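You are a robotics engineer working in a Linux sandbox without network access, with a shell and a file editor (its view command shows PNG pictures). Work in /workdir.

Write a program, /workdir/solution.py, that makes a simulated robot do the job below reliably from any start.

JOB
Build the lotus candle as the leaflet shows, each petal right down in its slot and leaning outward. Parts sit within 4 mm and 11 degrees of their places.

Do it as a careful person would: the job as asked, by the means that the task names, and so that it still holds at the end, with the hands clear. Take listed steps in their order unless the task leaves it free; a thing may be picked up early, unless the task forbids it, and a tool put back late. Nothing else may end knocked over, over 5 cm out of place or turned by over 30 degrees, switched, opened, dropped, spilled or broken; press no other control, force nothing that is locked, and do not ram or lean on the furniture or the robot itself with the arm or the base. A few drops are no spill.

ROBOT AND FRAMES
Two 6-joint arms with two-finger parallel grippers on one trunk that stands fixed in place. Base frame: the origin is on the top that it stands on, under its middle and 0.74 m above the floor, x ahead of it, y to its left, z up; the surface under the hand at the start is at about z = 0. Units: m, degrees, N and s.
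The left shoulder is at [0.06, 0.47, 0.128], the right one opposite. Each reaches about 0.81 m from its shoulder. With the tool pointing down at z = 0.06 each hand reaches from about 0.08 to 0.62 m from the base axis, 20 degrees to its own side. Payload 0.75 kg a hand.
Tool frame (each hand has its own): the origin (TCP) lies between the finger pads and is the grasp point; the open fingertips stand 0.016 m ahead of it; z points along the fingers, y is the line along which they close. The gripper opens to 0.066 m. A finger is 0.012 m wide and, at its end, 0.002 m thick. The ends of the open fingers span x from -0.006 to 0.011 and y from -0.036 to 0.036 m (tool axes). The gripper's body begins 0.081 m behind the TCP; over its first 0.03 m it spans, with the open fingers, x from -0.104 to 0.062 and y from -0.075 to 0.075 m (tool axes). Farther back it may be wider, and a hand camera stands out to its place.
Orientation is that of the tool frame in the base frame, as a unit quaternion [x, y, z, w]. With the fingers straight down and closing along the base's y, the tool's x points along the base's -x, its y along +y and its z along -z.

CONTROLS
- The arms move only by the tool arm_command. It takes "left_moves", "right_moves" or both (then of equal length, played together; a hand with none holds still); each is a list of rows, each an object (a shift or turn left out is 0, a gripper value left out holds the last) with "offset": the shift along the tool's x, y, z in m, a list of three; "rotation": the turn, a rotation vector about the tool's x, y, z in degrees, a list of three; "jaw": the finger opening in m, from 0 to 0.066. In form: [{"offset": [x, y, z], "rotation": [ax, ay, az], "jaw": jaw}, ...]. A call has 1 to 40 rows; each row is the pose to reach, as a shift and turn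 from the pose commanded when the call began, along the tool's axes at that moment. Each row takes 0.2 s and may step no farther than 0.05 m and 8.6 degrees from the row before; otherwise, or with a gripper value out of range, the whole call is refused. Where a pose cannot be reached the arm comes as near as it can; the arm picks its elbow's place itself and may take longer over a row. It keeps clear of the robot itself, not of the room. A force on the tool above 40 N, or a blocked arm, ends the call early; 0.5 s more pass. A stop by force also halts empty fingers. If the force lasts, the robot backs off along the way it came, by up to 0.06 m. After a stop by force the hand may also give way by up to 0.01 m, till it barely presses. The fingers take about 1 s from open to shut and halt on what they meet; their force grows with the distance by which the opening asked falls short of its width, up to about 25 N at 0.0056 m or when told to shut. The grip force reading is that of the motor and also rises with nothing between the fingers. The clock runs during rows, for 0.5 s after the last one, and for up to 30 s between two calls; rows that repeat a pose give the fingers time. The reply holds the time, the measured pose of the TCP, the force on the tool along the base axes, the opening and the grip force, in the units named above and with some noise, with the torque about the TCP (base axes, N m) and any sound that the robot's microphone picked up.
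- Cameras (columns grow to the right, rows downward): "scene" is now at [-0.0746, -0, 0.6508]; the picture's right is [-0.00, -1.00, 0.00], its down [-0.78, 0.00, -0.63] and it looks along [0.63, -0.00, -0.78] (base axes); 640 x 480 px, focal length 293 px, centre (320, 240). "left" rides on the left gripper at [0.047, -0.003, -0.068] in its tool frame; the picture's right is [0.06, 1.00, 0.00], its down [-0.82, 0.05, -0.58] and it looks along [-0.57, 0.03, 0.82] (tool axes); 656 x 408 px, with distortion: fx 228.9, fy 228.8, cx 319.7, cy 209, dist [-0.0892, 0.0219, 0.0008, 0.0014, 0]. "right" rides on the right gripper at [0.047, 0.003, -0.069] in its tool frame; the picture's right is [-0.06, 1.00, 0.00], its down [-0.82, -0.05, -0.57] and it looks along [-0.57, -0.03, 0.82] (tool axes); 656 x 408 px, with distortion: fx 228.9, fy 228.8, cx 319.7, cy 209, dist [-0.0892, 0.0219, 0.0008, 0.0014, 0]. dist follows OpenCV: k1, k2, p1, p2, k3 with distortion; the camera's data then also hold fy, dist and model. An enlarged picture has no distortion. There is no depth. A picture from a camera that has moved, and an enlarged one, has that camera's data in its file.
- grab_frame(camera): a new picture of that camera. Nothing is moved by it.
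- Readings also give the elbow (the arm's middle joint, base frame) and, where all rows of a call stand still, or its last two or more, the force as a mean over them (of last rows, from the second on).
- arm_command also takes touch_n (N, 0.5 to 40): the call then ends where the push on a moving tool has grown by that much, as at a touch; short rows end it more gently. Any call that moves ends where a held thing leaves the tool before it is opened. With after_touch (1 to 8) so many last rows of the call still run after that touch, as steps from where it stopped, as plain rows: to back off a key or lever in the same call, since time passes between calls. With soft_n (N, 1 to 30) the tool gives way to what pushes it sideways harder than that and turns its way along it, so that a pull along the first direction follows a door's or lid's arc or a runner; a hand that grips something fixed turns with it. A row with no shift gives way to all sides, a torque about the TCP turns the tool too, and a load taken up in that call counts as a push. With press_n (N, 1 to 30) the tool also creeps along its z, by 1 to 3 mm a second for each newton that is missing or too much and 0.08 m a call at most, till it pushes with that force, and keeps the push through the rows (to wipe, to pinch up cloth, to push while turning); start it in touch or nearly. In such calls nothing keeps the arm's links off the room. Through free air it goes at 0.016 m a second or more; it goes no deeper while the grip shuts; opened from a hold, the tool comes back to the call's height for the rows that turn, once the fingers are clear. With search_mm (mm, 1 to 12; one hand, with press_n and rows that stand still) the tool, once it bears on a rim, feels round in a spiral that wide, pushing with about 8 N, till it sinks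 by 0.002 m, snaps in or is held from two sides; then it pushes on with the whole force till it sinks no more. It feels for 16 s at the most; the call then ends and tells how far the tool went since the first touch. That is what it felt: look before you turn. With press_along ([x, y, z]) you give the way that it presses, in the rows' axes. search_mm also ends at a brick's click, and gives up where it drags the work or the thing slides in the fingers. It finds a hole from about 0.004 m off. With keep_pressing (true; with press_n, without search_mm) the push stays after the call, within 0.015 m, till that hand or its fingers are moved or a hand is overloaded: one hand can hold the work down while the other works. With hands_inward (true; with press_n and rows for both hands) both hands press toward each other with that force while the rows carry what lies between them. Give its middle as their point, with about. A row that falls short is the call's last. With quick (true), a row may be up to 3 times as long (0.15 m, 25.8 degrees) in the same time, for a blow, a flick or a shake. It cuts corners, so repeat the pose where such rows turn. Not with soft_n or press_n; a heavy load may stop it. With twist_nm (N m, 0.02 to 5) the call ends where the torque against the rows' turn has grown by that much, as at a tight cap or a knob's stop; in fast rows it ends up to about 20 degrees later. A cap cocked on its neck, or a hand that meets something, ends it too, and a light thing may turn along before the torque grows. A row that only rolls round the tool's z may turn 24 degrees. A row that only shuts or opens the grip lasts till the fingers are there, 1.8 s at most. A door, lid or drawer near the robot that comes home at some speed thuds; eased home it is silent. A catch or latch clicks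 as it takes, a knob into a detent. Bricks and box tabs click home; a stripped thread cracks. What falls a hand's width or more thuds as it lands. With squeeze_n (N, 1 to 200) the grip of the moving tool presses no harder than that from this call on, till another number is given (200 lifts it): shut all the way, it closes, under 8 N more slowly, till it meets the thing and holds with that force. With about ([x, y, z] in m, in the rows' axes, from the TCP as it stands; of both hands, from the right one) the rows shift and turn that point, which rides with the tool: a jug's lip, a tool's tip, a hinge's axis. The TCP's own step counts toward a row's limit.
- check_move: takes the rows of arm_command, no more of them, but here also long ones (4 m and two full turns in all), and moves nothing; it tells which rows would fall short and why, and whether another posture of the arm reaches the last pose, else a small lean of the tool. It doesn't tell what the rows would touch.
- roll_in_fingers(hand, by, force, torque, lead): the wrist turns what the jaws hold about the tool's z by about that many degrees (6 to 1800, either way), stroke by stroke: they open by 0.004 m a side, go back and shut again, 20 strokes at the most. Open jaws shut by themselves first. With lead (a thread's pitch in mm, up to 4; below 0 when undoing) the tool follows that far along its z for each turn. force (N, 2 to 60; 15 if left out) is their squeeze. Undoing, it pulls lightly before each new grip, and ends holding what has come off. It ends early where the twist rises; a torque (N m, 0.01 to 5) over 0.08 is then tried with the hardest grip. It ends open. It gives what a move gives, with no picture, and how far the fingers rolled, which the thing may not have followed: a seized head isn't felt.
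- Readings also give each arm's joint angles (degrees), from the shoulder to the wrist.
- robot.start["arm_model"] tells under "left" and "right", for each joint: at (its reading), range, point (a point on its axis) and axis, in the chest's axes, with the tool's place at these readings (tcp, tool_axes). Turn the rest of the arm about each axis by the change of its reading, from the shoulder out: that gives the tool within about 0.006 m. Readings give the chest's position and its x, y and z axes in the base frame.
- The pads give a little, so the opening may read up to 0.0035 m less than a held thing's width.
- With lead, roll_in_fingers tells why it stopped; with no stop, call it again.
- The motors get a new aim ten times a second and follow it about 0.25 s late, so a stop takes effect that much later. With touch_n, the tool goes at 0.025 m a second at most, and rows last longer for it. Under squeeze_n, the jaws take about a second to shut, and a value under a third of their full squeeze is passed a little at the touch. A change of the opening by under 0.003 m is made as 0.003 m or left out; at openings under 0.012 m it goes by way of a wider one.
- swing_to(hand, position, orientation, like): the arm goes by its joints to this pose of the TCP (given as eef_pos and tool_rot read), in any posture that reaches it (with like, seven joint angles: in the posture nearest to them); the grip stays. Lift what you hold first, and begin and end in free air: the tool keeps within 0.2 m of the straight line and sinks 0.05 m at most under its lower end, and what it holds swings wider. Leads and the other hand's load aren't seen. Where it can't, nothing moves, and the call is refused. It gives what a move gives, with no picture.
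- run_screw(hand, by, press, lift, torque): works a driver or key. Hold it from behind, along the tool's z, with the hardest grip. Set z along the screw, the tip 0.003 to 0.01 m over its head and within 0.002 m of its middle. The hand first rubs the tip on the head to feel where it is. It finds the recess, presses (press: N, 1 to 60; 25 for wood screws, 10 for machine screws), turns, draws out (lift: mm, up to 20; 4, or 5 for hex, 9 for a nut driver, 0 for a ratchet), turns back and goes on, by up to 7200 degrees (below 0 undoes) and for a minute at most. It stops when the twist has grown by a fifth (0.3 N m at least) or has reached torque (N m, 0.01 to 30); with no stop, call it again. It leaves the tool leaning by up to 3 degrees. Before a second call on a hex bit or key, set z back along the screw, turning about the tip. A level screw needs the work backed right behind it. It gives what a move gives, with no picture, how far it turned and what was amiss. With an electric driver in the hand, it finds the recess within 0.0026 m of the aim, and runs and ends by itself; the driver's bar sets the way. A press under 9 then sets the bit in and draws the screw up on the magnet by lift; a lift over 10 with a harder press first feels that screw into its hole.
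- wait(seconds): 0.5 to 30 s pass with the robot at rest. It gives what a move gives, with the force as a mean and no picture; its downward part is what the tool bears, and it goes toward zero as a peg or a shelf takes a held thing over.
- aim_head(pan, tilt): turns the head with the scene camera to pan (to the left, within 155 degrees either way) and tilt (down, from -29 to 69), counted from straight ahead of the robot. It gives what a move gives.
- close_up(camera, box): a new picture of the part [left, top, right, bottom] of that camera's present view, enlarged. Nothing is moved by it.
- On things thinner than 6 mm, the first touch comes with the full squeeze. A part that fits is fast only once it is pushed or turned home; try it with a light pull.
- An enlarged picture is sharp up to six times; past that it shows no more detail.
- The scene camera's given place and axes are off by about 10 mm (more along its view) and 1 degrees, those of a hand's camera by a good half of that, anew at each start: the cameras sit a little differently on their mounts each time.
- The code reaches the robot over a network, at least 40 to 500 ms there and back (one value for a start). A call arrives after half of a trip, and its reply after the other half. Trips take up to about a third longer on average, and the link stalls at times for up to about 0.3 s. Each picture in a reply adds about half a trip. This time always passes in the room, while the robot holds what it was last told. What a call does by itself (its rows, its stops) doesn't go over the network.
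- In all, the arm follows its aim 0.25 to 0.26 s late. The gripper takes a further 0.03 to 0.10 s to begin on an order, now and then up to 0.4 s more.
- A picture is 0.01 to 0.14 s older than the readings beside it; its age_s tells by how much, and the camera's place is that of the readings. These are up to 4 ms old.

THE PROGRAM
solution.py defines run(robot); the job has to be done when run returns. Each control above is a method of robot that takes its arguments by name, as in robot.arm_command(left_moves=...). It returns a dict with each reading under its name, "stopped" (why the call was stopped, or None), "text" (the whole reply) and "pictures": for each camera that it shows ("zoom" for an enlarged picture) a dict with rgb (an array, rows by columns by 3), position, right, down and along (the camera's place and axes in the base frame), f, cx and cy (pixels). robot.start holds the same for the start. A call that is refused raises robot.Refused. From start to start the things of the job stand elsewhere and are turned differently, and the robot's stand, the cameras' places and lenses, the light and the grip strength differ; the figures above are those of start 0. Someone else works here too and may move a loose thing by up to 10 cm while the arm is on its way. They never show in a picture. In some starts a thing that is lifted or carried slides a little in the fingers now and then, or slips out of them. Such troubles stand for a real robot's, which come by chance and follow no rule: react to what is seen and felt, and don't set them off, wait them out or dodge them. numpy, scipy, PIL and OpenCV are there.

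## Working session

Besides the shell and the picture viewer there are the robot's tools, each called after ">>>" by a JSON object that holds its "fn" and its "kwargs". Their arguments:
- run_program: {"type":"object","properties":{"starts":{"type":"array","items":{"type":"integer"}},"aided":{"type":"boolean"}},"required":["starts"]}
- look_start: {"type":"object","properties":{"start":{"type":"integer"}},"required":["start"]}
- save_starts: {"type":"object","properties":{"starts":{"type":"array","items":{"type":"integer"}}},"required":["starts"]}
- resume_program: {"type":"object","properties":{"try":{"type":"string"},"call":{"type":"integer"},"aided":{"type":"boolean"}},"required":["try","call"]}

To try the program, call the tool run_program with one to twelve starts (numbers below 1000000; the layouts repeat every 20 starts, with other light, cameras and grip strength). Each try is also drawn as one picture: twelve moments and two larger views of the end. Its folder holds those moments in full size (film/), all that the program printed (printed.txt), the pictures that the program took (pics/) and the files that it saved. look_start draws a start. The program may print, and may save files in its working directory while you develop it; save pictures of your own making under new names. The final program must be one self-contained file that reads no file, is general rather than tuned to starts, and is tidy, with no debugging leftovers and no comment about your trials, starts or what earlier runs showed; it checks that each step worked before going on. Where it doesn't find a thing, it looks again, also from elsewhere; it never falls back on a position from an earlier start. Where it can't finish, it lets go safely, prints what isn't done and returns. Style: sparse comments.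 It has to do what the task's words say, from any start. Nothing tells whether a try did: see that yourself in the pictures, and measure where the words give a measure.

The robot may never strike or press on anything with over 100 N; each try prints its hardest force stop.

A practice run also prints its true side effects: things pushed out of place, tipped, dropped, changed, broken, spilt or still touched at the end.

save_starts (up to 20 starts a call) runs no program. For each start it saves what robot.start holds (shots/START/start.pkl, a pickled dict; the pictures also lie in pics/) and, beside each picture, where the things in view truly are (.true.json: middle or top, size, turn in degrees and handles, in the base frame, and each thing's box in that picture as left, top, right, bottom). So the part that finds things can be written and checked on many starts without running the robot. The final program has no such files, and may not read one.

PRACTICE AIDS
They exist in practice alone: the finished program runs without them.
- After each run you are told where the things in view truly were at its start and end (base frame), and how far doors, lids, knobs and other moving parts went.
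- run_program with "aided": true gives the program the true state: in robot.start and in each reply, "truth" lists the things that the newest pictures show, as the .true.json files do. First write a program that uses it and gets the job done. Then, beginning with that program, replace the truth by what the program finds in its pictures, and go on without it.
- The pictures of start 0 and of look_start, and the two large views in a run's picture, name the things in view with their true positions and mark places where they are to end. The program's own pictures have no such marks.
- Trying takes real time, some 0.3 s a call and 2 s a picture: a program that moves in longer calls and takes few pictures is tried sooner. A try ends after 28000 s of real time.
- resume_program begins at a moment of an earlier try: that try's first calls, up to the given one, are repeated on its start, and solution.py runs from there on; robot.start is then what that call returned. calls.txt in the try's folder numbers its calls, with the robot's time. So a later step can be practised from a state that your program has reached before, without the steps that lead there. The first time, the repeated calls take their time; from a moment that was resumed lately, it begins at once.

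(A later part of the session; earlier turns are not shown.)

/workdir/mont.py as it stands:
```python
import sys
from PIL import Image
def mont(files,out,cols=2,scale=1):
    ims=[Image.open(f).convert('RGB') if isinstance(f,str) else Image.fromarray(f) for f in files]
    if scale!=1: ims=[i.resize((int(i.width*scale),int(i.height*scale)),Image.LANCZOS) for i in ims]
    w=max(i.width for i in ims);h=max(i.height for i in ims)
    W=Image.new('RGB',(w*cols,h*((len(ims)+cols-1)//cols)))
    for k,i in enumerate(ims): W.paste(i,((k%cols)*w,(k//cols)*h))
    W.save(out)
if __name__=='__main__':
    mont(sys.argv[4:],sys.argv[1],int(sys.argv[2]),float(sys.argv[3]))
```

>>> {"fn": "run_program", "kwargs": {"starts": [92,93,94,95,97,98,99,200]}}

```text
start 92: the program ran to its end; ended at 1201 s after 595 calls; force stops 0; side effects: none; picture: runs/035_start92/film.png
truly, at the start (base frame, m): lotus base middle [0.29, -0.061, 0.026], turned -95.0 degrees; lotus petal middle [0.212, 0.267, 0.035], turned -87.0 degrees; lotus petal middle [0.216, 0.197, 0.035], turned -87.0 degrees; lotus petal middle [0.22, 0.127, 0.035], turned -87.0 degrees; lotus petal middle [0.311, 0.387, 0.002], turned -70.0 degrees; lotus petal middle [0.286, 0.201, 0.035], turned -87.0 degrees; lotus petal middle [0.29, 0.131, 0.035], turned -87.0 degrees; lotus petal middle [0.387, 0.382, 0.002], turned -84.0 degrees; lotus petal middle [0.413, 0.109, 0.002], turned -179.0 degrees; lotus petal middle [0.06, -0.201, 0.002], turned 93.0 degrees; lotus petal middle [0.241, -0.311, 0.039], turned -87.0 degrees; lotus petal middle [0.245, -0.381, 0.039], turned -87.0 degrees; lotus petal middle [0.307, -0.237, 0.039], turned -87.0 degrees; lotus petal middle [0.311, -0.307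, 0.039], turned -87.0 degrees; lotus petal middle [0.315, -0.377, 0.039], turned -87.0 degrees; lotus petal middle [0.369, -0.225, 0.038], turned -87.0 degrees
truly, at the end (base frame, m): lotus base middle [0.29, -0.061, 0.026], turned -95.0 degrees; lotus petal middle [0.21, -0.019, 0.04], turned 62.0 degrees; lotus petal middle [0.263, 0.024, 0.04], turned 17.0 degrees; lotus petal middle [0.332, 0.018, 0.04], turned -28.0 degrees; lotus petal middle [0.316, -0.147, 0.04], turned -163.0 degrees; lotus petal middle [0.375, -0.034, 0.04], turned -73.0 degrees; lotus petal middle [0.204, -0.088, 0.04], turned 107.0 degrees; lotus petal middle [0.248, -0.141, 0.04], turned 152.0 degrees; lotus petal middle [0.369, -0.103, 0.04], turned -118.0 degrees; lotus petal middle [0.314, -0.116, 0.057], turned -155.0 degrees; lotus petal middle [0.324, -0.012, 0.057], turned -35.0 degrees; lotus petal middle [0.23, -0.056, 0.057], turned 85.0 degrees; lotus petal middle [0.255, -0.111, 0.057], turned 145.0 degrees; lotus petal middle [0.265, -0.007, 0.057], turned 25.0 degrees; lotus petal middle [0.349, -0.067, 0.057], turned -95.0 degrees; lotus petal middle [0.269, -0.036, 0.069], turned 40.0 degrees
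MOVE 0 [-49.  41.   0.] -32
The base is not where it was; looking for it.
MOVE 5 [ 8. 13.  0.] -28
The base is not where it was; looking for it.
MOVE 13 [-40. -34.   0.] -21
The base is not where it was; looking for it.
The lotus candle is built.
time 1196 calls 595 seated 19

start 93: the program ran to its end; ended at 1009 s after 569 calls; force stops 0; side effects: none; picture: runs/035_start93/film.png
truly, at the start (base frame, m): lotus base middle [0.338, -0.015, 0.026], turned -84.0 degrees; lotus petal middle [0.244, 0.315, 0.035], turned -96.0 degrees; lotus petal middle [0.237, 0.245, 0.035], turned -96.0 degrees; lotus petal middle [0.145, 0.191, 0.002], turned 78.0 degrees; lotus petal middle [0.278, 0.418, 0.002], turned 154.0 degrees; lotus petal middle [0.306, 0.238, 0.035], turned -96.0 degrees; lotus petal middle [0.299, 0.168, 0.035], turned -96.0 degrees; lotus petal middle [0.437, 0.237, 0.002], turned -150.0 degrees; lotus petal middle [0.37, 0.178, 0.035], turned -96.0 degrees; lotus petal middle [0.224, -0.196, 0.039], turned -100.0 degrees; lotus petal middle [0.212, -0.265, 0.039], turned -100.0 degrees; lotus petal middle [0.2, -0.334, 0.039], turned -100.0 degrees; lotus petal middle [0.293, -0.209, 0.039], turned -100.0 degrees; lotus petal middle [0.281, -0.277, 0.039], turned -100.0 degrees; lotus petal middle [0.269, -0.346, 0.039], turned -100.0 degrees; lotus petal middle [0.357, -0.211, 0.038], turned -100.0 degrees
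truly, at the end (base frame, m): lotus base middle [0.338, -0.015, 0.026], turned -84.0 degrees; lotus petal middle [0.364, 0.071, 0.04], turned -17.0 degrees; lotus petal middle [0.295, 0.064, 0.04], turned 28.0 degrees; lotus petal middle [0.259, -0.058, 0.04], turned 118.0 degrees; lotus petal middle [0.38, -0.094, 0.04], turned -152.0 degrees; lotus petal middle [0.312, -0.101, 0.04], turned 163.0 degrees; lotus petal middle [0.252, 0.01, 0.04], turned 73.0 degrees; lotus petal middle [0.424, -0.04, 0.04], turned -107.0 degrees; lotus petal middle [0.417, 0.027, 0.04], turned -62.0 degrees; lotus petal middle [0.278, -0.021, 0.057], turned 96.0 degrees; lotus petal middle [0.362, 0.04, 0.057], turned -24.0 degrees; lotus petal middle [0.373, -0.063, 0.057], turned -144.0 degrees; lotus petal middle [0.302, 0.034, 0.057], turned 36.0 degrees; lotus petal middle [0.313, -0.07, 0.057], turned 156.0 degrees; lotus petal middle [0.397, -0.009, 0.057], turned -84.0 degrees; lotus petal middle [0.312, 0.006, 0.069], turned 51.0 degrees
MOVE 0 [-23.  -8.   0.] -4
The base is not where it was; looking for it.
MOVE 1 [ -0. -40.   0.] 34
The base is not where it was; looking for it.
MOVE 17 [-5. 29.  0.] -11
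The base is not where it was; looking for it.
The lotus candle is built.
time 1007 calls 569 seated 19

start 94: the program ran to its end; ended at 963 s after 548 calls; force stops 0; side effects: none; picture: runs/035_start94/film.png
truly, at the start (base frame, m): lotus base middle [0.356, 0.019, 0.026], turned -86.0 degrees; lotus petal middle [0.276, 0.33, 0.035], turned -90.0 degrees; lotus petal middle [0.276, 0.26, 0.035], turned -90.0 degrees; lotus petal middle [0.276, 0.19, 0.035], turned -90.0 degrees; lotus petal middle [0.373, 0.395, 0.002], turned -115.0 degrees; lotus petal middle [0.346, 0.26, 0.035], turned -90.0 degrees; lotus petal middle [0.346, 0.19, 0.035], turned -90.0 degrees; lotus petal middle [0.564, 0.315, 0.002], turned -56.0 degrees; lotus petal middle [0.416, 0.207, 0.035], turned -90.0 degrees; lotus petal middle [0.2, -0.189, 0.039], turned -93.0 degrees; lotus petal middle [0.196, -0.258, 0.039], turned -93.0 degrees; lotus petal middle [0.192, -0.328, 0.039], turned -93.0 degrees; lotus petal middle [0.27, -0.192, 0.039], turned -93.0 degrees; lotus petal middle [0.266, -0.262, 0.039], turned -93.0 degrees; lotus petal middle [0.262, -0.332, 0.039], turned -93.0 degrees; lotus petal middle [0.334, -0.187, 0.038], turned -93.0 degrees
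truly, at the end (base frame, m): lotus base middle [0.356, 0.019, 0.026], turned -86.0 degrees; lotus petal middle [0.396, -0.061, 0.04], turned -153.0 degrees; lotus petal middle [0.276, -0.021, 0.04], turned 117.0 degrees; lotus petal middle [0.385, 0.104, 0.04], turned -18.0 degrees; lotus petal middle [0.329, -0.066, 0.04], turned 162.0 degrees; lotus petal middle [0.316, 0.099, 0.04], turned 27.0 degrees; lotus petal middle [0.271, 0.047, 0.04], turned 72.0 degrees; lotus petal middle [0.441, -0.009, 0.04], turned -108.0 degrees; lotus petal middle [0.436, 0.059, 0.04], turned -63.0 degrees; lotus petal middle [0.382, 0.073, 0.057], turned -26.0 degrees; lotus petal middle [0.296, 0.015, 0.057], turned 94.0 degrees; lotus petal middle [0.39, -0.03, 0.057], turned -146.0 degrees; lotus petal middle [0.322, 0.069, 0.057], turned 34.0 degrees; lotus petal middle [0.33, -0.035, 0.057], turned 154.0 degrees; lotus petal middle [0.416, 0.024, 0.057], turned -86.0 degrees; lotus petal middle [0.331, 0.041, 0.069], turned 49.0 degrees
MOVE 0 [-47.  17.   0.] 28
The base is not where it was; looking for it.
MOVE 2 [-15.  -5.   0.] -2
MOVE 17 [-52.  -9.   0.] -21
The base is not where it was; looking for it.
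The lotus candle is built.
time 961 calls 548 seated 19

start 95: the program ran to its end; ended at 1028 s after 583 calls; force stops 0; side effects: none; picture: runs/035_start95/film.png
truly, at the start (base frame, m): lotus base middle [0.29, -0.05, 0.026], turned -98.0 degrees; lotus petal middle [0.179, 0.286, 0.017], turned -80.0 degrees; lotus petal middle [0.226, 0.21, 0.035], turned -90.0 degrees; lotus petal middle [0.226, 0.14, 0.035], turned -90.0 degrees; lotus petal middle [0.281, 0.383, 0.002], turned -20.0 degrees; lotus petal middle [0.296, 0.21, 0.035], turned -90.0 degrees; lotus petal middle [0.296, 0.14, 0.035], turned -90.0 degrees; lotus petal middle [0.477, 0.284, 0.002], turned -104.0 degrees; lotus petal middle [0.366, 0.157, 0.035], turned -90.0 degrees; lotus petal middle [0.177, -0.288, 0.002], turned -168.0 degrees; lotus petal middle [0.23, -0.348, 0.039], turned -91.0 degrees; lotus petal middle [0.071, -0.237, 0.002], turned 27.0 degrees; lotus petal middle [0.301, -0.279, 0.039], turned -91.0 degrees; lotus petal middle [0.3, -0.349, 0.039], turned -91.0 degrees; lotus petal middle [0.299, -0.419, 0.039], turned -91.0 degrees; lotus petal middle [0.364, -0.271, 0.038], turned -91.0 degrees
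truly, at the end (base frame, m): lotus base middle [0.29, -0.05, 0.026], turned -98.0 degrees; lotus petal middle [0.213, -0.005, 0.04], turned 59.0 degrees; lotus petal middle [0.312, -0.136, 0.04], turned -166.0 degrees; lotus petal middle [0.377, -0.027, 0.04], turned -76.0 degrees; lotus petal middle [0.245, -0.127, 0.04], turned 149.0 degrees; lotus petal middle [0.203, -0.072, 0.04], turned 104.0 degrees; lotus petal middle [0.336, 0.027, 0.04], turned -31.0 degrees; lotus petal middle [0.367, -0.095, 0.04], turned -121.0 degrees; lotus petal middle [0.268, 0.037, 0.04], turned 14.0 degrees; lotus petal middle [0.253, -0.097, 0.057], turned 142.0 degrees; lotus petal middle [0.231, -0.041, 0.057], turned 82.0 degrees; lotus petal middle [0.349, -0.058, 0.057], turned -98.0 degrees; lotus petal middle [0.313, -0.105, 0.057], turned -158.0 degrees; lotus petal middle [0.327, -0.002, 0.057], turned -38.0 degrees; lotus petal middle [0.267, 0.006, 0.057], turned 22.0 degrees; lotus petal middle [0.31, -0.076, 0.069], turned -143.0 degrees
MOVE 0 [-85.   0.   0.] -22
The base is not where it was; looking for it.
The blue petal is not as expected; looking again.
MOVE 5 [-42. -36.   0.] -18
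The base is not where it was; looking for it.
MOVE 18 [-79.  29.   0.] 14
The base is not where it was; looking for it.
The lotus candle is built.
time 1027 calls 583 seated 19

start 97: the program ran to its end; ended at 1114 s after 610 calls; force stops 0; side effects: none; picture: runs/035_start97/film.png
truly, at the start (base frame, m): lotus base middle [0.346, -0.11, 0.026], turned -91.0 degrees; lotus petal middle [0.203, 0.217, 0.019], turned -107.0 degrees; lotus petal middle [0.246, 0.15, 0.035], turned -86.0 degrees; lotus petal middle [0.251, 0.08, 0.035], turned -86.0 degrees; lotus petal middle [0.377, 0.345, 0.002], turned 113.0 degrees; lotus petal middle [0.316, 0.155, 0.035], turned -86.0 degrees; lotus petal middle [0.321, 0.085, 0.035], turned -86.0 degrees; lotus petal middle [0.411, 0.202, 0.019], turned 58.0 degrees; lotus petal middle [0.389, 0.107, 0.035], turned -86.0 degrees; lotus petal middle [0.292, -0.313, 0.039], turned -108.0 degrees; lotus petal middle [0.27, -0.38, 0.039], turned -108.0 degrees; lotus petal middle [0.249, -0.447, 0.039], turned -108.0 degrees; lotus petal middle [0.358, -0.335, 0.039], turned -108.0 degrees; lotus petal middle [0.337, -0.401, 0.039], turned -108.0 degrees; lotus petal middle [0.316, -0.468, 0.039], turned -108.0 degrees; lotus petal middle [0.421, -0.345, 0.038], turned -108.0 degrees
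truly, at the end (base frame, m): lotus base middle [0.346, -0.109, 0.026], turned -91.0 degrees; lotus petal middle [0.264, -0.073, 0.04], turned 66.0 degrees; lotus petal middle [0.43, -0.076, 0.04], turned -69.0 degrees; lotus petal middle [0.379, -0.193, 0.04], turned -159.0 degrees; lotus petal middle [0.429, -0.145, 0.04], turned -114.0 degrees; lotus petal middle [0.314, -0.026, 0.04], turned 21.0 degrees; lotus petal middle [0.263, -0.142, 0.04], turned 111.0 degrees; lotus petal middle [0.311, -0.192, 0.04], turned 156.0 degrees; lotus petal middle [0.382, -0.027, 0.04], turned -24.0 degrees; lotus petal middle [0.377, -0.058, 0.057], turned -31.0 degrees; lotus petal middle [0.376, -0.162, 0.057], turned -151.0 degrees; lotus petal middle [0.317, -0.057, 0.057], turned 29.0 degrees; lotus petal middle [0.286, -0.108, 0.057], turned 89.0 degrees; lotus petal middle [0.315, -0.161, 0.057], turned 149.0 degrees; lotus petal middle [0.406, -0.111, 0.057], turned -91.0 degrees; lotus petal middle [0.37, -0.087, 0.07], turned -46.0 degrees
MOVE 0 [-37. -44.   0.] 19
The base is not where it was; looking for it.
MOVE 5 [-66.  56.   0.] -32
The base is not where it was; looking for it.
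MOVE 16 [-54.  31.   0.] -2
The base is not where it was; looking for it.
The lotus candle is built.
time 1112 calls 610 seated 19

start 98: the program ran to its end; ended at 1207 s after 568 calls; force stops 0; side effects: none; picture: runs/035_start98/film.png
truly, at the start (base frame, m): lotus base middle [0.34, -0.114, 0.026], turned -97.0 degrees; lotus petal middle [0.165, 0.225, 0.017], turned -76.0 degrees; lotus petal middle [0.242, 0.184, 0.035], turned -61.0 degrees; lotus petal middle [0.277, 0.123, 0.035], turned -61.0 degrees; lotus petal middle [0.266, 0.329, 0.016], turned 165.0 degrees; lotus petal middle [0.303, 0.218, 0.035], turned -61.0 degrees; lotus petal middle [0.338, 0.157, 0.035], turned -61.0 degrees; lotus petal middle [0.548, 0.183, 0.002], turned -173.0 degrees; lotus petal middle [0.39, 0.207, 0.035], turned -61.0 degrees; lotus petal middle [0.253, -0.336, 0.039], turned -92.0 degrees; lotus petal middle [0.25, -0.406, 0.039], turned -92.0 degrees; lotus petal middle [0.247, -0.476, 0.039], turned -92.0 degrees; lotus petal middle [0.323, -0.339, 0.039], turned -92.0 degrees; lotus petal middle [0.32, -0.409, 0.039], turned -92.0 degrees; lotus petal middle [0.277, -0.549, 0.002], turned -177.0 degrees; lotus petal middle [0.386, -0.333, 0.038], turned -92.0 degrees
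truly, at the end (base frame, m): lotus base middle [0.341, -0.114, 0.026], turned -97.0 degrees; lotus petal middle [0.419, -0.158, 0.04], turned -120.0 degrees; lotus petal middle [0.254, -0.138, 0.04], turned 105.0 degrees; lotus petal middle [0.364, -0.2, 0.04], turned -165.0 degrees; lotus petal middle [0.385, -0.036, 0.04], turned -30.0 degrees; lotus petal middle [0.317, -0.028, 0.04], turned 15.0 degrees; lotus petal middle [0.427, -0.091, 0.04], turned -75.0 degrees; lotus petal middle [0.296, -0.192, 0.04], turned 150.0 degrees; lotus petal middle [0.262, -0.07, 0.04], turned 60.0 degrees; lotus petal middle [0.281, -0.106, 0.057], turned 83.0 degrees; lotus petal middle [0.377, -0.066, 0.057], turned -37.0 degrees; lotus petal middle [0.304, -0.162, 0.057], turned 143.0 degrees; lotus petal middle [0.364, -0.169, 0.057], turned -157.0 degrees; lotus petal middle [0.4, -0.122, 0.057], turned -97.0 degrees; lotus petal middle [0.317, -0.059, 0.057], turned 23.0 degrees; lotus petal middle [0.366, -0.094, 0.069], turned -52.0 degrees
MOVE 0 [ 8. 44.  0.] -16
The base is not where it was; looking for it.
MOVE 2 [ 6. 35.  0.] -23
The base is not where it was; looking for it.
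The blue petal is not as expected; looking again.
MOVE 13 [-52.  44.   0.] 1
The base is not where it was; looking for it.
The lotus candle is built.
time 1204 calls 568 seated 19

start 99: the program ran to its end; ended at 1144 s after 579 calls; force stops 0; side effects: none; picture: runs/035_start99/film.png
truly, at the start (base frame, m): lotus base middle [0.293, -0.029, 0.026], turned -95.0 degrees; lotus petal middle [0.226, 0.28, 0.035], turned -90.0 degrees; lotus petal middle [0.226, 0.21, 0.035], turned -90.0 degrees; lotus petal middle [0.226, 0.14, 0.035], turned -90.0 degrees; lotus petal middle [0.194, 0.355, 0.002], turned 94.0 degrees; lotus petal middle [0.296, 0.21, 0.035], turned -90.0 degrees; lotus petal middle [0.296, 0.14, 0.035], turned -90.0 degrees; lotus petal middle [0.487, 0.271, 0.002], turned 159.0 degrees; lotus petal middle [0.366, 0.157, 0.035], turned -90.0 degrees; lotus petal middle [0.19, -0.256, 0.002], turned -177.0 degrees; lotus petal middle [0.238, -0.306, 0.039], turned -96.0 degrees; lotus petal middle [0.119, -0.357, 0.002], turned 114.0 degrees; lotus petal middle [0.315, -0.244, 0.039], turned -96.0 degrees; lotus petal middle [0.308, -0.314, 0.039], turned -96.0 degrees; lotus petal middle [0.3, -0.383, 0.039], turned -96.0 degrees; lotus petal middle [0.379, -0.242, 0.038], turned -96.0 degrees
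truly, at the end (base frame, m): lotus base middle [0.293, -0.029, 0.026], turned -95.0 degrees; lotus petal middle [0.267, 0.057, 0.04], turned 17.0 degrees; lotus petal middle [0.378, -0.002, 0.04], turned -73.0 degrees; lotus petal middle [0.319, -0.115, 0.04], turned -163.0 degrees; lotus petal middle [0.372, -0.071, 0.04], turned -118.0 degrees; lotus petal middle [0.335, 0.05, 0.04], turned -28.0 degrees; lotus petal middle [0.214, 0.012, 0.04], turned 62.0 degrees; lotus petal middle [0.252, -0.108, 0.04], turned 152.0 degrees; lotus petal middle [0.207, -0.055, 0.04], turned 107.0 degrees; lotus petal middle [0.353, -0.035, 0.057], turned -95.0 degrees; lotus petal middle [0.328, 0.02, 0.057], turned -35.0 degrees; lotus petal middle [0.258, -0.078, 0.057], turned 145.0 degrees; lotus petal middle [0.233, -0.023, 0.057], turned 85.0 degrees; lotus petal middle [0.268, 0.025, 0.057], turned 25.0 degrees; lotus petal middle [0.318, -0.084, 0.057], turned -155.0 degrees; lotus petal middle [0.318, -0.008, 0.069], turned -50.0 degrees
MOVE 0 [-32. -12.   0.] -23
The base is not where it was; looking for it.
MOVE 3 [-69.  40.   0.] -17
The base is not where it was; looking for it.
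MOVE 9 [ -0. -52.   0.] 10
The base is not where it was; looking for it.
The lotus candle is built.
time 1141 calls 579 seated 19

start 200: the program ran to its end; ended at 1192 s after 633 calls; force stops 0; side effects: none; picture: runs/035_start200/film.png
truly, at the start (base frame, m): lotus base middle [0.342, 0.015, 0.026], turned -94.0 degrees; lotus petal middle [0.224, 0.357, 0.035], turned -99.0 degrees; lotus petal middle [0.212, 0.288, 0.035], turned -99.0 degrees; lotus petal middle [0.201, 0.219, 0.035], turned -99.0 degrees; lotus petal middle [0.321, 0.399, 0.002], turned 84.0 degrees; lotus petal middle [0.281, 0.277, 0.035], turned -99.0 degrees; lotus petal middle [0.27, 0.208, 0.035], turned -99.0 degrees; lotus petal middle [0.497, 0.228, 0.002], turned 56.0 degrees; lotus petal middle [0.342, 0.214, 0.035], turned -99.0 degrees; lotus petal middle [0.188, -0.28, 0.039], turned -57.0 degrees; lotus petal middle [0.226, -0.339, 0.039], turned -57.0 degrees; lotus petal middle [0.264, -0.398, 0.039], turned -57.0 degrees; lotus petal middle [0.247, -0.242, 0.039], turned -57.0 degrees; lotus petal middle [0.285, -0.301, 0.039], turned -57.0 degrees; lotus petal middle [0.323, -0.36, 0.039], turned -57.0 degrees; lotus petal middle [0.295, -0.201, 0.038], turned -57.0 degrees
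truly, at the end (base frame, m): lotus base middle [0.342, 0.015, 0.026], turned -94.0 degrees; lotus petal middle [0.301, -0.064, 0.04], turned 153.0 degrees; lotus petal middle [0.314, 0.1, 0.04], turned 18.0 degrees; lotus petal middle [0.382, 0.095, 0.04], turned -27.0 degrees; lotus petal middle [0.422, -0.025, 0.04], turned -117.0 degrees; lotus petal middle [0.257, -0.012, 0.04], turned 108.0 degrees; lotus petal middle [0.262, 0.056, 0.04], turned 63.0 degrees; lotus petal middle [0.369, -0.07, 0.04], turned -162.0 degrees; lotus petal middle [0.427, 0.043, 0.04], turned -72.0 degrees; lotus petal middle [0.368, -0.039, 0.057], turned -154.0 degrees; lotus petal middle [0.307, -0.034, 0.057], turned 146.0 degrees; lotus petal middle [0.316, 0.07, 0.057], turned 26.0 degrees; lotus petal middle [0.375, 0.065, 0.057], turned -34.0 degrees; lotus petal middle [0.282, 0.019, 0.057], turned 86.0 degrees; lotus petal middle [0.402, 0.011, 0.057], turned -94.0 degrees; lotus petal middle [0.367, 0.037, 0.069], turned -49.0 degrees
MOVE 0 [-76.   0.   0.] 14
The base is not where it was; looking for it.
MOVE 7 [-55.  46.   0.] -12
The base is not where it was; looking for it.
MOVE 13 [-40.  48.   0.] 31
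The base is not where it was; looking for it.
The lotus candle is built.
time 1189 calls 633 seated 19
```

```bash
cd /workdir && ls && cat build.sh && wc -l src/*
```

```text
build.sh
dv.sh
ed.py
ends.py
lib.py
mont.py
old
pics
rec.py
rr.py
runs
scn.py
shots
solution.py
src
src_022
src_024
src_025
src_026
src_034
st.py
start0
sum.py
sv.py
sv2.py
t10.py
t11.py
t12.py
t13.py
t14.py
t15.py
t16.py
t17.py
t18.py
t19.py
t20.py
t21.py
t22.py
t23.py
t24.py
t25.py
t26.py
t27.py
t28.py
t29.py
t30.py
t31.py
t32.py
t33.py
t34.py
t35.py
t36.py
t37.py
t38.py
t39.py
t4.py
t40.py
t41.py
t42.py
t43.py
t44.py
t5.py
t6.py
t7.py
t8.py
t9.py
v
#!/bin/bash
# ./build.sh [dev [extra]]
cd /workdir/src && cat geo.py kin.py view.py base.py shape.py room.py find.py arm.py calib.py plan.py route.py eyes.py job.py ${1:+dev.py} ${2:+$2.py} > ../solution.py && cd .. && python -c "import ast;ast.parse(open('solution.py').read())" && wc -l solution.py
   200 src/arm.py
   116 src/base.py
    54 src/calib.py
    94 src/dev.py
   255 src/eyes.py
   214 src/find.py
   105 src/geo.py
   511 src/job.py
    68 src/kin.py
   388 src/plan.py
   191 src/room.py
    91 src/route.py
   230 src/shape.py
   236 src/view.py
    30 src/x1.py
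    32 src/x2.py
    35 src/x3.py
    23 src/x4.py
  2873 total
```

```bash
cd /workdir && python ends.py 035 && cat ends.py
```

```text
# ends.py RUN : last close view of the flower of each try
import sys,glob,cv2,json,numpy as np,re
from mont import mont
ims=[]
for d in sorted(glob.glob(f'/workdir/runs/{sys.argv[1]}_*')):
    fs=sorted(glob.glob(d+'/pics/*.png'),key=lambda f:int(re.match(r'\d+',f.split('/')[-1]).group()))
    im=cv2.imread(fs[-1])[...,::-1];h,w=im.shape[:2];im=im[:,(w-h)//2:(w+h)//2].copy();im=cv2.resize(im,(400,400),interpolation=cv2.INTER_AREA)
    cv2.putText(im,d.split('start')[1],(5,30),0,1,(255,0,0),2);ims.append(im)
mont(ims,'v/a.png',4,.85)
```

View /workdir/v/a.png

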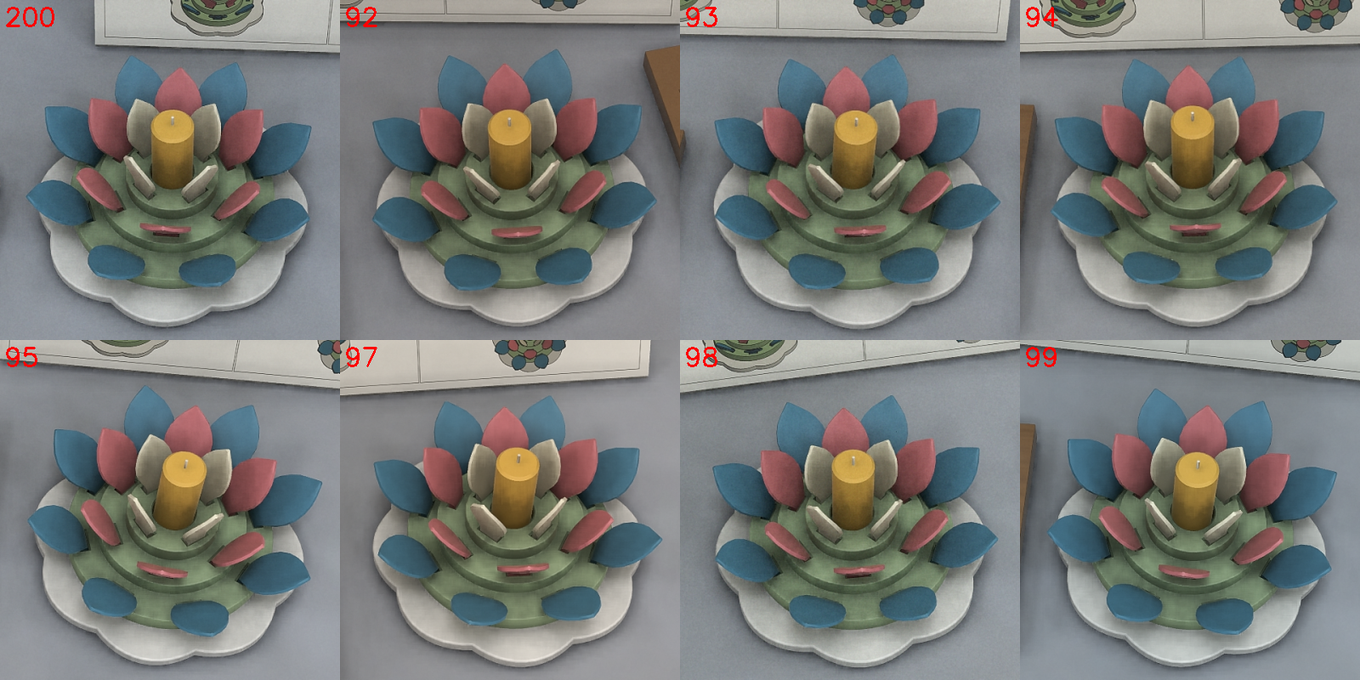

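```bash
cd /workdir && cat src/geo.py src/kin.py src/view.py
```

```text
import itertools
import math
from collections import namedtuple
from contextlib import ExitStack, contextmanager
from functools import partial

import cv2
import numpy as np
from scipy.optimize import linear_sum_assignment
from scipy.spatial.transform import Rotation

MM = 1e-3
DEG = math.pi / 180
NEVER = math.inf


# ---------------------------------------------------------------- geometry

def shift(x=0.0, y=0.0, z=0.0):
    T = np.eye(4)
    T[:3, 3] = x, y, z
    return T


def turn(axis, angle):
    c, s = math.cos(angle), math.sin(angle)
    i, j = (axis + 1) % 3, (axis + 2) % 3
    T = np.eye(4)
    T[i, i], T[i, j], T[j, i], T[j, j] = c, -s, s, c
    return T


def rx(angle):
    return turn(0, angle)


def ry(angle):
    return turn(1, angle)


def rz(angle):
    return turn(2, angle)


def inv(T):
    out = np.eye(4)
    out[:3, :3] = T[:3, :3].T
    out[:3, 3] = -T[:3, :3].T @ T[:3, 3]
    return out


def to_pose(v):
    T = np.eye(4)
    T[:3, :3] = cv2.Rodrigues(np.array(v[3:6], float))[0]
    T[:3, 3] = v[:3]
    return T


def to_vector(T):
    return np.r_[T[:3, 3], Rotation.from_matrix(T[:3, :3]).as_rotvec()]


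def apply(T, points):
    return np.asarray(points) @ T[:3, :3].T + T[:3, 3]


def moved(T, offset):
    return shift(*offset) @ T


def unit(v):
    return v / np.maximum(np.linalg.norm(v, axis=-1, keepdims=True), 1e-12)


def norm(v):
    return float(np.linalg.norm(v))


def wrap(angle):
    return (angle + math.pi) % (2 * math.pi) - math.pi


def heading(T):
    return math.atan2(T[1, 0] - T[0, 1], T[0, 0] + T[1, 1])


def on_floor(x, y, angle):
    return shift(x, y) @ rz(angle)


def levelled(T):
    return on_floor(T[0, 3], T[1, 3], heading(T))


def tilt(T):
    return math.acos(min(1.0, max(-1.0, T[2, 2])))


def gap(A, B):
    v = to_vector(inv(A) @ B)
    return norm(v[:3]), norm(v[3:])


def blend(A, B, share):
    return A @ to_pose(to_vector(inv(A) @ B) * share)


# ---------------------------------------------------------------- kinematics

JOINTS = [0, 1, 3, 4, 5, 6]
FLANGE = ry(90 * DEG)
ELBOW_LEAD = math.atan2(0.05955, 0.3)


class Kinematics:
    def __init__(self, start, side):
        model = start["arm_model"][side]
        point = np.array(model["point"])
        self.sign = -1 if side == "left" else 1
        self.shoulder = point[1] + [0, 0, start["chest position"][2]]
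        self.upper = norm(point[3] - point[1])
        self.fore = norm(point[5] - point[3])
        self.hand = norm(point[5] - model["tcp"])
        self.limits = np.array(model["range"])[JOINTS] * DEG

    def frames(self, q):
        s = self.sign
        waist = shift(*self.shoulder) @ rz(s * q[0])
        upper = waist @ ry(q[1] + ELBOW_LEAD)
        elbow = upper @ shift(z=self.upper) @ ry(q[2] - ELBOW_LEAD - 90 * DEG)
        fore = elbow @ shift(x=self.fore) @ rx(s * q[3])
        wrist = fore @ ry(q[4])
        roll = wrist @ rx(s * q[5])
        return waist, upper, elbow, fore, wrist, roll, roll @ shift(x=self.hand) @ FLANGE

    def forward(self, q):
        return self.frames(q)[-1]

    def axes(self, frames):
        s = self.sign
        return np.array([k * T[:3, i] for T, i, k in zip(frames, (2, 1, 1, 0, 1, 0), (s, 1, 1, s, 1, s))])

    def jacobian(self, q):
        frames = self.frames(q)
        axes = self.axes(frames)
        arms = frames[-1][:3, 3] - np.array([T[:3, 3] for T in frames[:6]])
        return np.vstack([np.cross(axes, arms).T, axes.T])

    def inverse(self, T, near=None):
        """Joint angles for a tool pose, or None; with near, the wrist roll is not wrapped."""
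        w = T[:3, 3] - self.hand * T[:3, 2] - self.shoulder
        azimuth, out, far = math.atan2(w[1], w[0]), math.hypot(w[0], w[1]), norm(w)
        bend = (far ** 2 - self.upper ** 2 - self.fore ** 2) / (2 * self.upper * self.fore)
        if abs(bend) > 0.995:
            return None
        bend = math.acos(bend)
        lean = math.atan2(out, w[2]) - math.atan2(self.fore * math.sin(bend), self.upper + self.fore * math.cos(bend))
        W = (rz(azimuth) @ ry(lean + bend - 90 * DEG)).T[:3, :3] @ T[:3, :3] @ FLANGE[:3, :3].T
        s = self.sign
        q = np.array([s * azimuth, lean - ELBOW_LEAD, bend + ELBOW_LEAD, s * math.atan2(W[1, 0], -W[2, 0]),
                      math.acos(min(1.0, max(-1.0, W[0, 0]))), s * math.atan2(W[0, 1], W[0, 2])])
        if near is not None:
            q[5] = near[5] + wrap(q[5] - near[5])
        return q

    def margin(self, q):
        return -1.0 if q is None else float(np.min(np.minimum(q - self.limits[:, 0], self.limits[:, 1] - q)))

    def measured(self, reading, side):
        q = np.array(reading[side + "_joint angles"])[JOINTS] * DEG
        miss = np.array(reading[side + "_eef_pos"]) - self.forward(q)[:3, 3]
        J = self.jacobian(q)[:3]
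        return q + J.T @ np.linalg.solve(J @ J.T + 0.02 * np.eye(3), miss)


# ---------------------------------------------------------------- pictures

# Hues are log(red / green), log(blue / green) after white balance, with their spreads.
HUES = {
    "blue": ((-0.43, 0.165), (0.13, 0.07)),
    "pink": ((0.49, 0.06), (0.13, 0.07)),
    "white": ((0.045, -0.135), (0.04, 0.05)),
    "green": ((-0.125, -0.22), (0.055, 0.075)),
    "wood": ((0.27, -0.27), (0.08, 0.08)),
    "wax": ((0.25, -0.72), (0.12, 0.2)),
    "grey": ((-0.015, 0.03), (0.04, 0.045)),
}
CLIPPED = 246


def disc(radius):
    return cv2.getStructuringElement(cv2.MORPH_ELLIPSE, (2 * radius + 1, 2 * radius + 1))


def given_pose(picture):
    U, _, V = np.linalg.svd(np.c_[picture["right"], picture["down"], picture["along"]])
    T = shift(*picture["position"])
    T[:3, :3] = U @ V
    return T


def hue_of(colours, cast):
    logs = np.log(colours + 4.0)
    return logs[..., 0] - logs[..., 1] - cast[0], logs[..., 2] - logs[..., 1] - cast[1]


def share_of(kind, colours, cast):
    """How likely these colours are of that kind, from 0 to 1."""
    a, b = hue_of(colours, cast)
    light = colours.mean(-1)
    usual = np.clip(light.sum() / max(light.size, 1), 30, 130)
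    grain = (3.0 / (light + 4.0)) ** 2
    total, own = 1e-4, 0.0
    for name, ((a0, b0), (sa, sb)) in HUES.items():
        da, db, bright = a - a0, b - b0, 1.0
        if name == "white":
            red, green = (colours[..., i] > np.maximum(colours[..., 2] + 8, CLIPPED) for i in (0, 1))
            da, db = da * ~(red & (green | (da < 0))), db * ~(green & (db > 0))
            bright = np.clip(light / usual * 5 - 2.2, 0, 1)
        like = bright * np.exp(-0.5 * (da ** 2 / (sa * sa + grain) + db ** 2 / (sb * sb + grain)))
        total = total + like
        if name == kind:
            own = like
    return own / total


class View:
    """An undistorted picture with the camera's pose in the room."""

    def __init__(self, picture, pose, cast, joints=None):
        self.rgb = cv2.GaussianBlur(picture["rgb"].astype(np.float32), (0, 0), 0.8)
        self.f = picture["f"]
        self.centre = np.array([picture["cx"], picture["cy"]]) - 0.5
        self.size = np.array(self.rgb.shape[1::-1])
        self.joints = joints
        self.pose = pose
        self.cast = cast
        self.covered = np.zeros(self.rgb.shape[:2], np.uint8)
        self.shares = {}
        self.known = None

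    def share(self, kind):
        if kind == "paper" and kind not in self.shares:
            self.shares[kind] = np.log(self.rgb.mean(2) + 10)
        if kind not in self.shares:
            share = share_of(kind, self.rgb, self.cast).astype(np.float32)
            self.shares[kind] = cv2.medianBlur(share, 5) if kind == "white" else share
        return self.shares[kind]

    def pixels(self, local):
        return local[..., :2] / np.maximum(local[..., 2:], 5 * MM) * self.f + self.centre

    def project(self, points, pose=None):
        T = inv(self.pose)
        return self.pixels(apply(T if pose is None else T @ pose, points))

    def on_level(self, pixels, z):
        rays = np.insert((np.asarray(pixels, float) - self.centre) / self.f, 2, 1.0, axis=-1) @ self.pose[:3, :3].T
        return self.pose[:3, 3] + rays * ((z - self.pose[2, 3]) / np.minimum(rays[..., 2:], -0.05))

    def scale(self, point):
        return self.f / max(self.depth(point), 0.03)

    def read(self, image, pixels, smooth=True):
        grid = np.asarray(pixels, np.float32)
        flat = np.resize(grid, (-(-grid[..., 0].size // 512), 512, 2))
        if not flat.size:
            return np.zeros(grid.shape[:-1] + image.shape[2:], image.dtype)
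        got = cv2.remap(image, flat, None, cv2.INTER_LINEAR if smooth else cv2.INTER_NEAREST,
                        borderMode=cv2.BORDER_REPLICATE)
        return got.reshape(-1, *image.shape[2:])[:grid[..., 0].size].reshape(grid.shape[:-1] + image.shape[2:])

    def hull(self, points):
        """The mask of a convex body, given by points all along its edges."""
        local = apply(inv(self.pose), points)
        pixels = self.pixels(local[local[:, 2] > 10 * MM]).clip(-9000, 9000).astype(np.int32)
        mask = np.zeros_like(self.covered)
        return cv2.fillConvexPoly(mask, cv2.convexHull(pixels), 1) if len(pixels) else mask

    def cover(self, points):
        self.covered |= self.hull(points)

    def shows(self, pixels):
        inside = np.all((pixels > 3) & (pixels < self.size - 4), axis=-1)
        return inside & (self.read(self.covered, pixels, False) == 0)

    def depth(self, points):
        return (points - self.pose[:3, 3]) @ self.pose[:3, 2]

    def learn(self, parts):
        """Notes the depth of these parts wherever they show, since they hide what lies behind."""
        self.known = np.full(self.covered.shape, 9.0, np.float32)
        for part in (part for part in parts if self.depth(part.middle) > 0.06):
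            points = apply(part.pose, part.shape.skin)
            x, y = (self.project(points) + 0.5).astype(int).clip(0, self.size - 1).T
            layer = np.full_like(self.known, 9.0)
            np.minimum.at(layer, (y, x), self.depth(points))
            layer = cv2.erode(layer, disc(int(2 * MM * self.scale(part.middle)) + 1))
            self.known = np.where(self.share(part.shape.kind) > 0.3, np.minimum(self.known, layer), self.known)

    def hides(self, pixels, depths):
        return np.zeros(len(pixels), bool) if self.known is None else self.read(self.known, pixels, False) < depths

    def across(self, pose, points, tangents, outward):
        """Pixels of edge points, and the picture's unit normals that point outward there."""
        at = self.project(points, pose)
        along = unit(self.project(points + tangents * 0.1 * MM, pose) - at)
        normals = along[:, ::-1] * [1, -1]
        side = np.sum(normals * (self.project(points + outward * 0.1 * MM, pose) - at), axis=1)
        return at, normals * np.where(side < 0, -1, 1)[:, None]

    def profile(self, image, at, normals, steps):
        return self.read(image, at[:, None] + normals[:, None] * np.asarray(steps)[..., None])


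# ---------------------------------------------------------------- fitting models to edges

def search_steps(reach):
    count = int(min(max(reach / 0.5, 3), 24))
    return np.linspace(-reach, reach, 2 * count + 1)


def best_step(response, steps):
    """Place and height of each row's best peak, nearer ones preferred."""
    rows = np.arange(len(response))
    i = np.clip((response * (1 - 0.35 * (steps / steps[-1]) ** 2)).argmax(1), 1, len(steps) - 2)
    i = np.clip(i + (response[rows, i + 1] > response[rows, i]) - (response[rows, i - 1] > response[rows, i]),
                1, len(steps) - 2)
    a, b, c = response[rows, i - 1], response[rows, i], response[rows, i + 1]
    fine = np.clip(0.5 * (a - c) / np.minimum(a - 2 * b + c, -1e-9), -1, 1)
    return steps[i] + fine * (steps[1] - steps[0]), np.where((b >= a) & (b >= c), b, 0.0)


class Edges:
    """Model points and the picture's edges found for them; weights of 0 mark those not found."""

    def __init__(self, view, points, at, normals, offsets, weights):
        self.view, self.points, self.normals, self.weights = view, points, normals, weights
        self.targets = at + normals * offsets[:, None]

    def linearise(self, pose):
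        T = inv(self.view.pose) @ pose
        local = apply(T, self.points)
        miss = np.sum((self.view.pixels(local) - self.targets) * self.normals, axis=1)
        slope = np.c_[self.normals, -np.sum(self.normals * local[:, :2], axis=1) / local[:, 2]]
        slope = (slope * (self.view.f / local[:, 2:])) @ T[:3, :3]
        return miss, np.c_[slope, np.cross(self.points, slope)]


class Prior:
    """Where a thing is expected; the spreads (mm, degrees) hold along the axes of a frame."""

    def __init__(self, pose, mm, degrees, frame=None):
        self.pose = pose
        self.frame = shift(*pose[:3, 3]) if frame is None else frame
        self.weights = 1 / np.r_[np.ones(3) * mm * MM, np.ones(3) * degrees * DEG]

    def linearise(self, pose):
        miss = to_vector(inv(self.frame) @ pose @ inv(self.pose) @ self.frame)
        A = inv(self.frame) @ pose
        J = np.zeros((6, 6))
        J[:3, :3] = J[3:, 3:] = A[:3, :3]
        J[:3, 3:] = np.cross(A[:3, 3], A[:3, :3].T).T
        return miss * self.weights, J * self.weights[:, None]


class Fit:
    def __init__(self, pose, score, count, information):
        self.pose, self.score, self.count, self.information = pose, score, count, information
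        self.area = 0.0


def align(model, views, pose, prior, reaches):
    """Draws the model's edges onto those of the views, searching ever less far (mm)."""
    for reach in reaches:
        scales = [view.scale(pose[:3, 3]) * MM for view in views]
        found = [model.match(view, pose, max(reach * scale, 1.5), reach < 0.9) for view, scale in zip(views, scales)]
        for _ in range(3):
            miss, J = prior.linearise(pose)
            H, g = J.T @ J, J.T @ miss
            information, hits = np.zeros((6, 6)), 0.0
            for edges, scale in zip(found, scales):
                miss, J = edges.linearise(pose)
                width = max(0.3 * reach * scale, 0.5)
                w = edges.weights / (1 + (miss / width) ** 2) / (2 * width) ** 2
                information += J.T @ (J * w[:, None])
                g += J.T @ (miss * w)
                hits += np.sum((edges.weights > 0.2) & (np.abs(miss) < max(0.45 * scale, 1.0)))
            pose = pose @ to_pose(-np.linalg.solve(H + information, g))
    count = sum(len(edges.points) for edges in found)
    return Fit(pose, hits / max(count, 20), count, information)


def slide(model, view, pose, reach):
    """The level shift, within reach (mm), that lays the model's outline best over the picture."""
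    at, normals, image = model.outline(view, pose)
    scale = view.scale(pose[:3, 3]) * MM
    step = max(1.0, 0.8 * scale, reach * scale / 30)
    soft = cv2.GaussianBlur(image, (0, 0), step)
    slope = np.dstack([cv2.Sobel(soft, cv2.CV_32F, 1, 0), cv2.Sobel(soft, cv2.CV_32F, 0, 1)]) * step / 8
    line = np.arange(-int(reach * scale / step) - 1, int(reach * scale / step) + 2) * step
    shifts = np.stack(np.meshgrid(line, line), -1).reshape(-1, 2)
    pick = np.linspace(0, len(at) - 1, min(len(at), 120)).astype(int)
    where = at[pick] + shifts[:, None]
    response = -np.sum(view.read(slope, where) * normals[pick], axis=-1) * view.shows(where)
    score = np.tanh(response * 8).sum(1) / max(len(pick), 1)
    middle = view.project(pose[:3, 3])
    goal = view.on_level(middle + shifts[score.argmax()], pose[2, 3])
    return moved(pose, goal - view.on_level(middle, pose[2, 3])), float(score.max())
```

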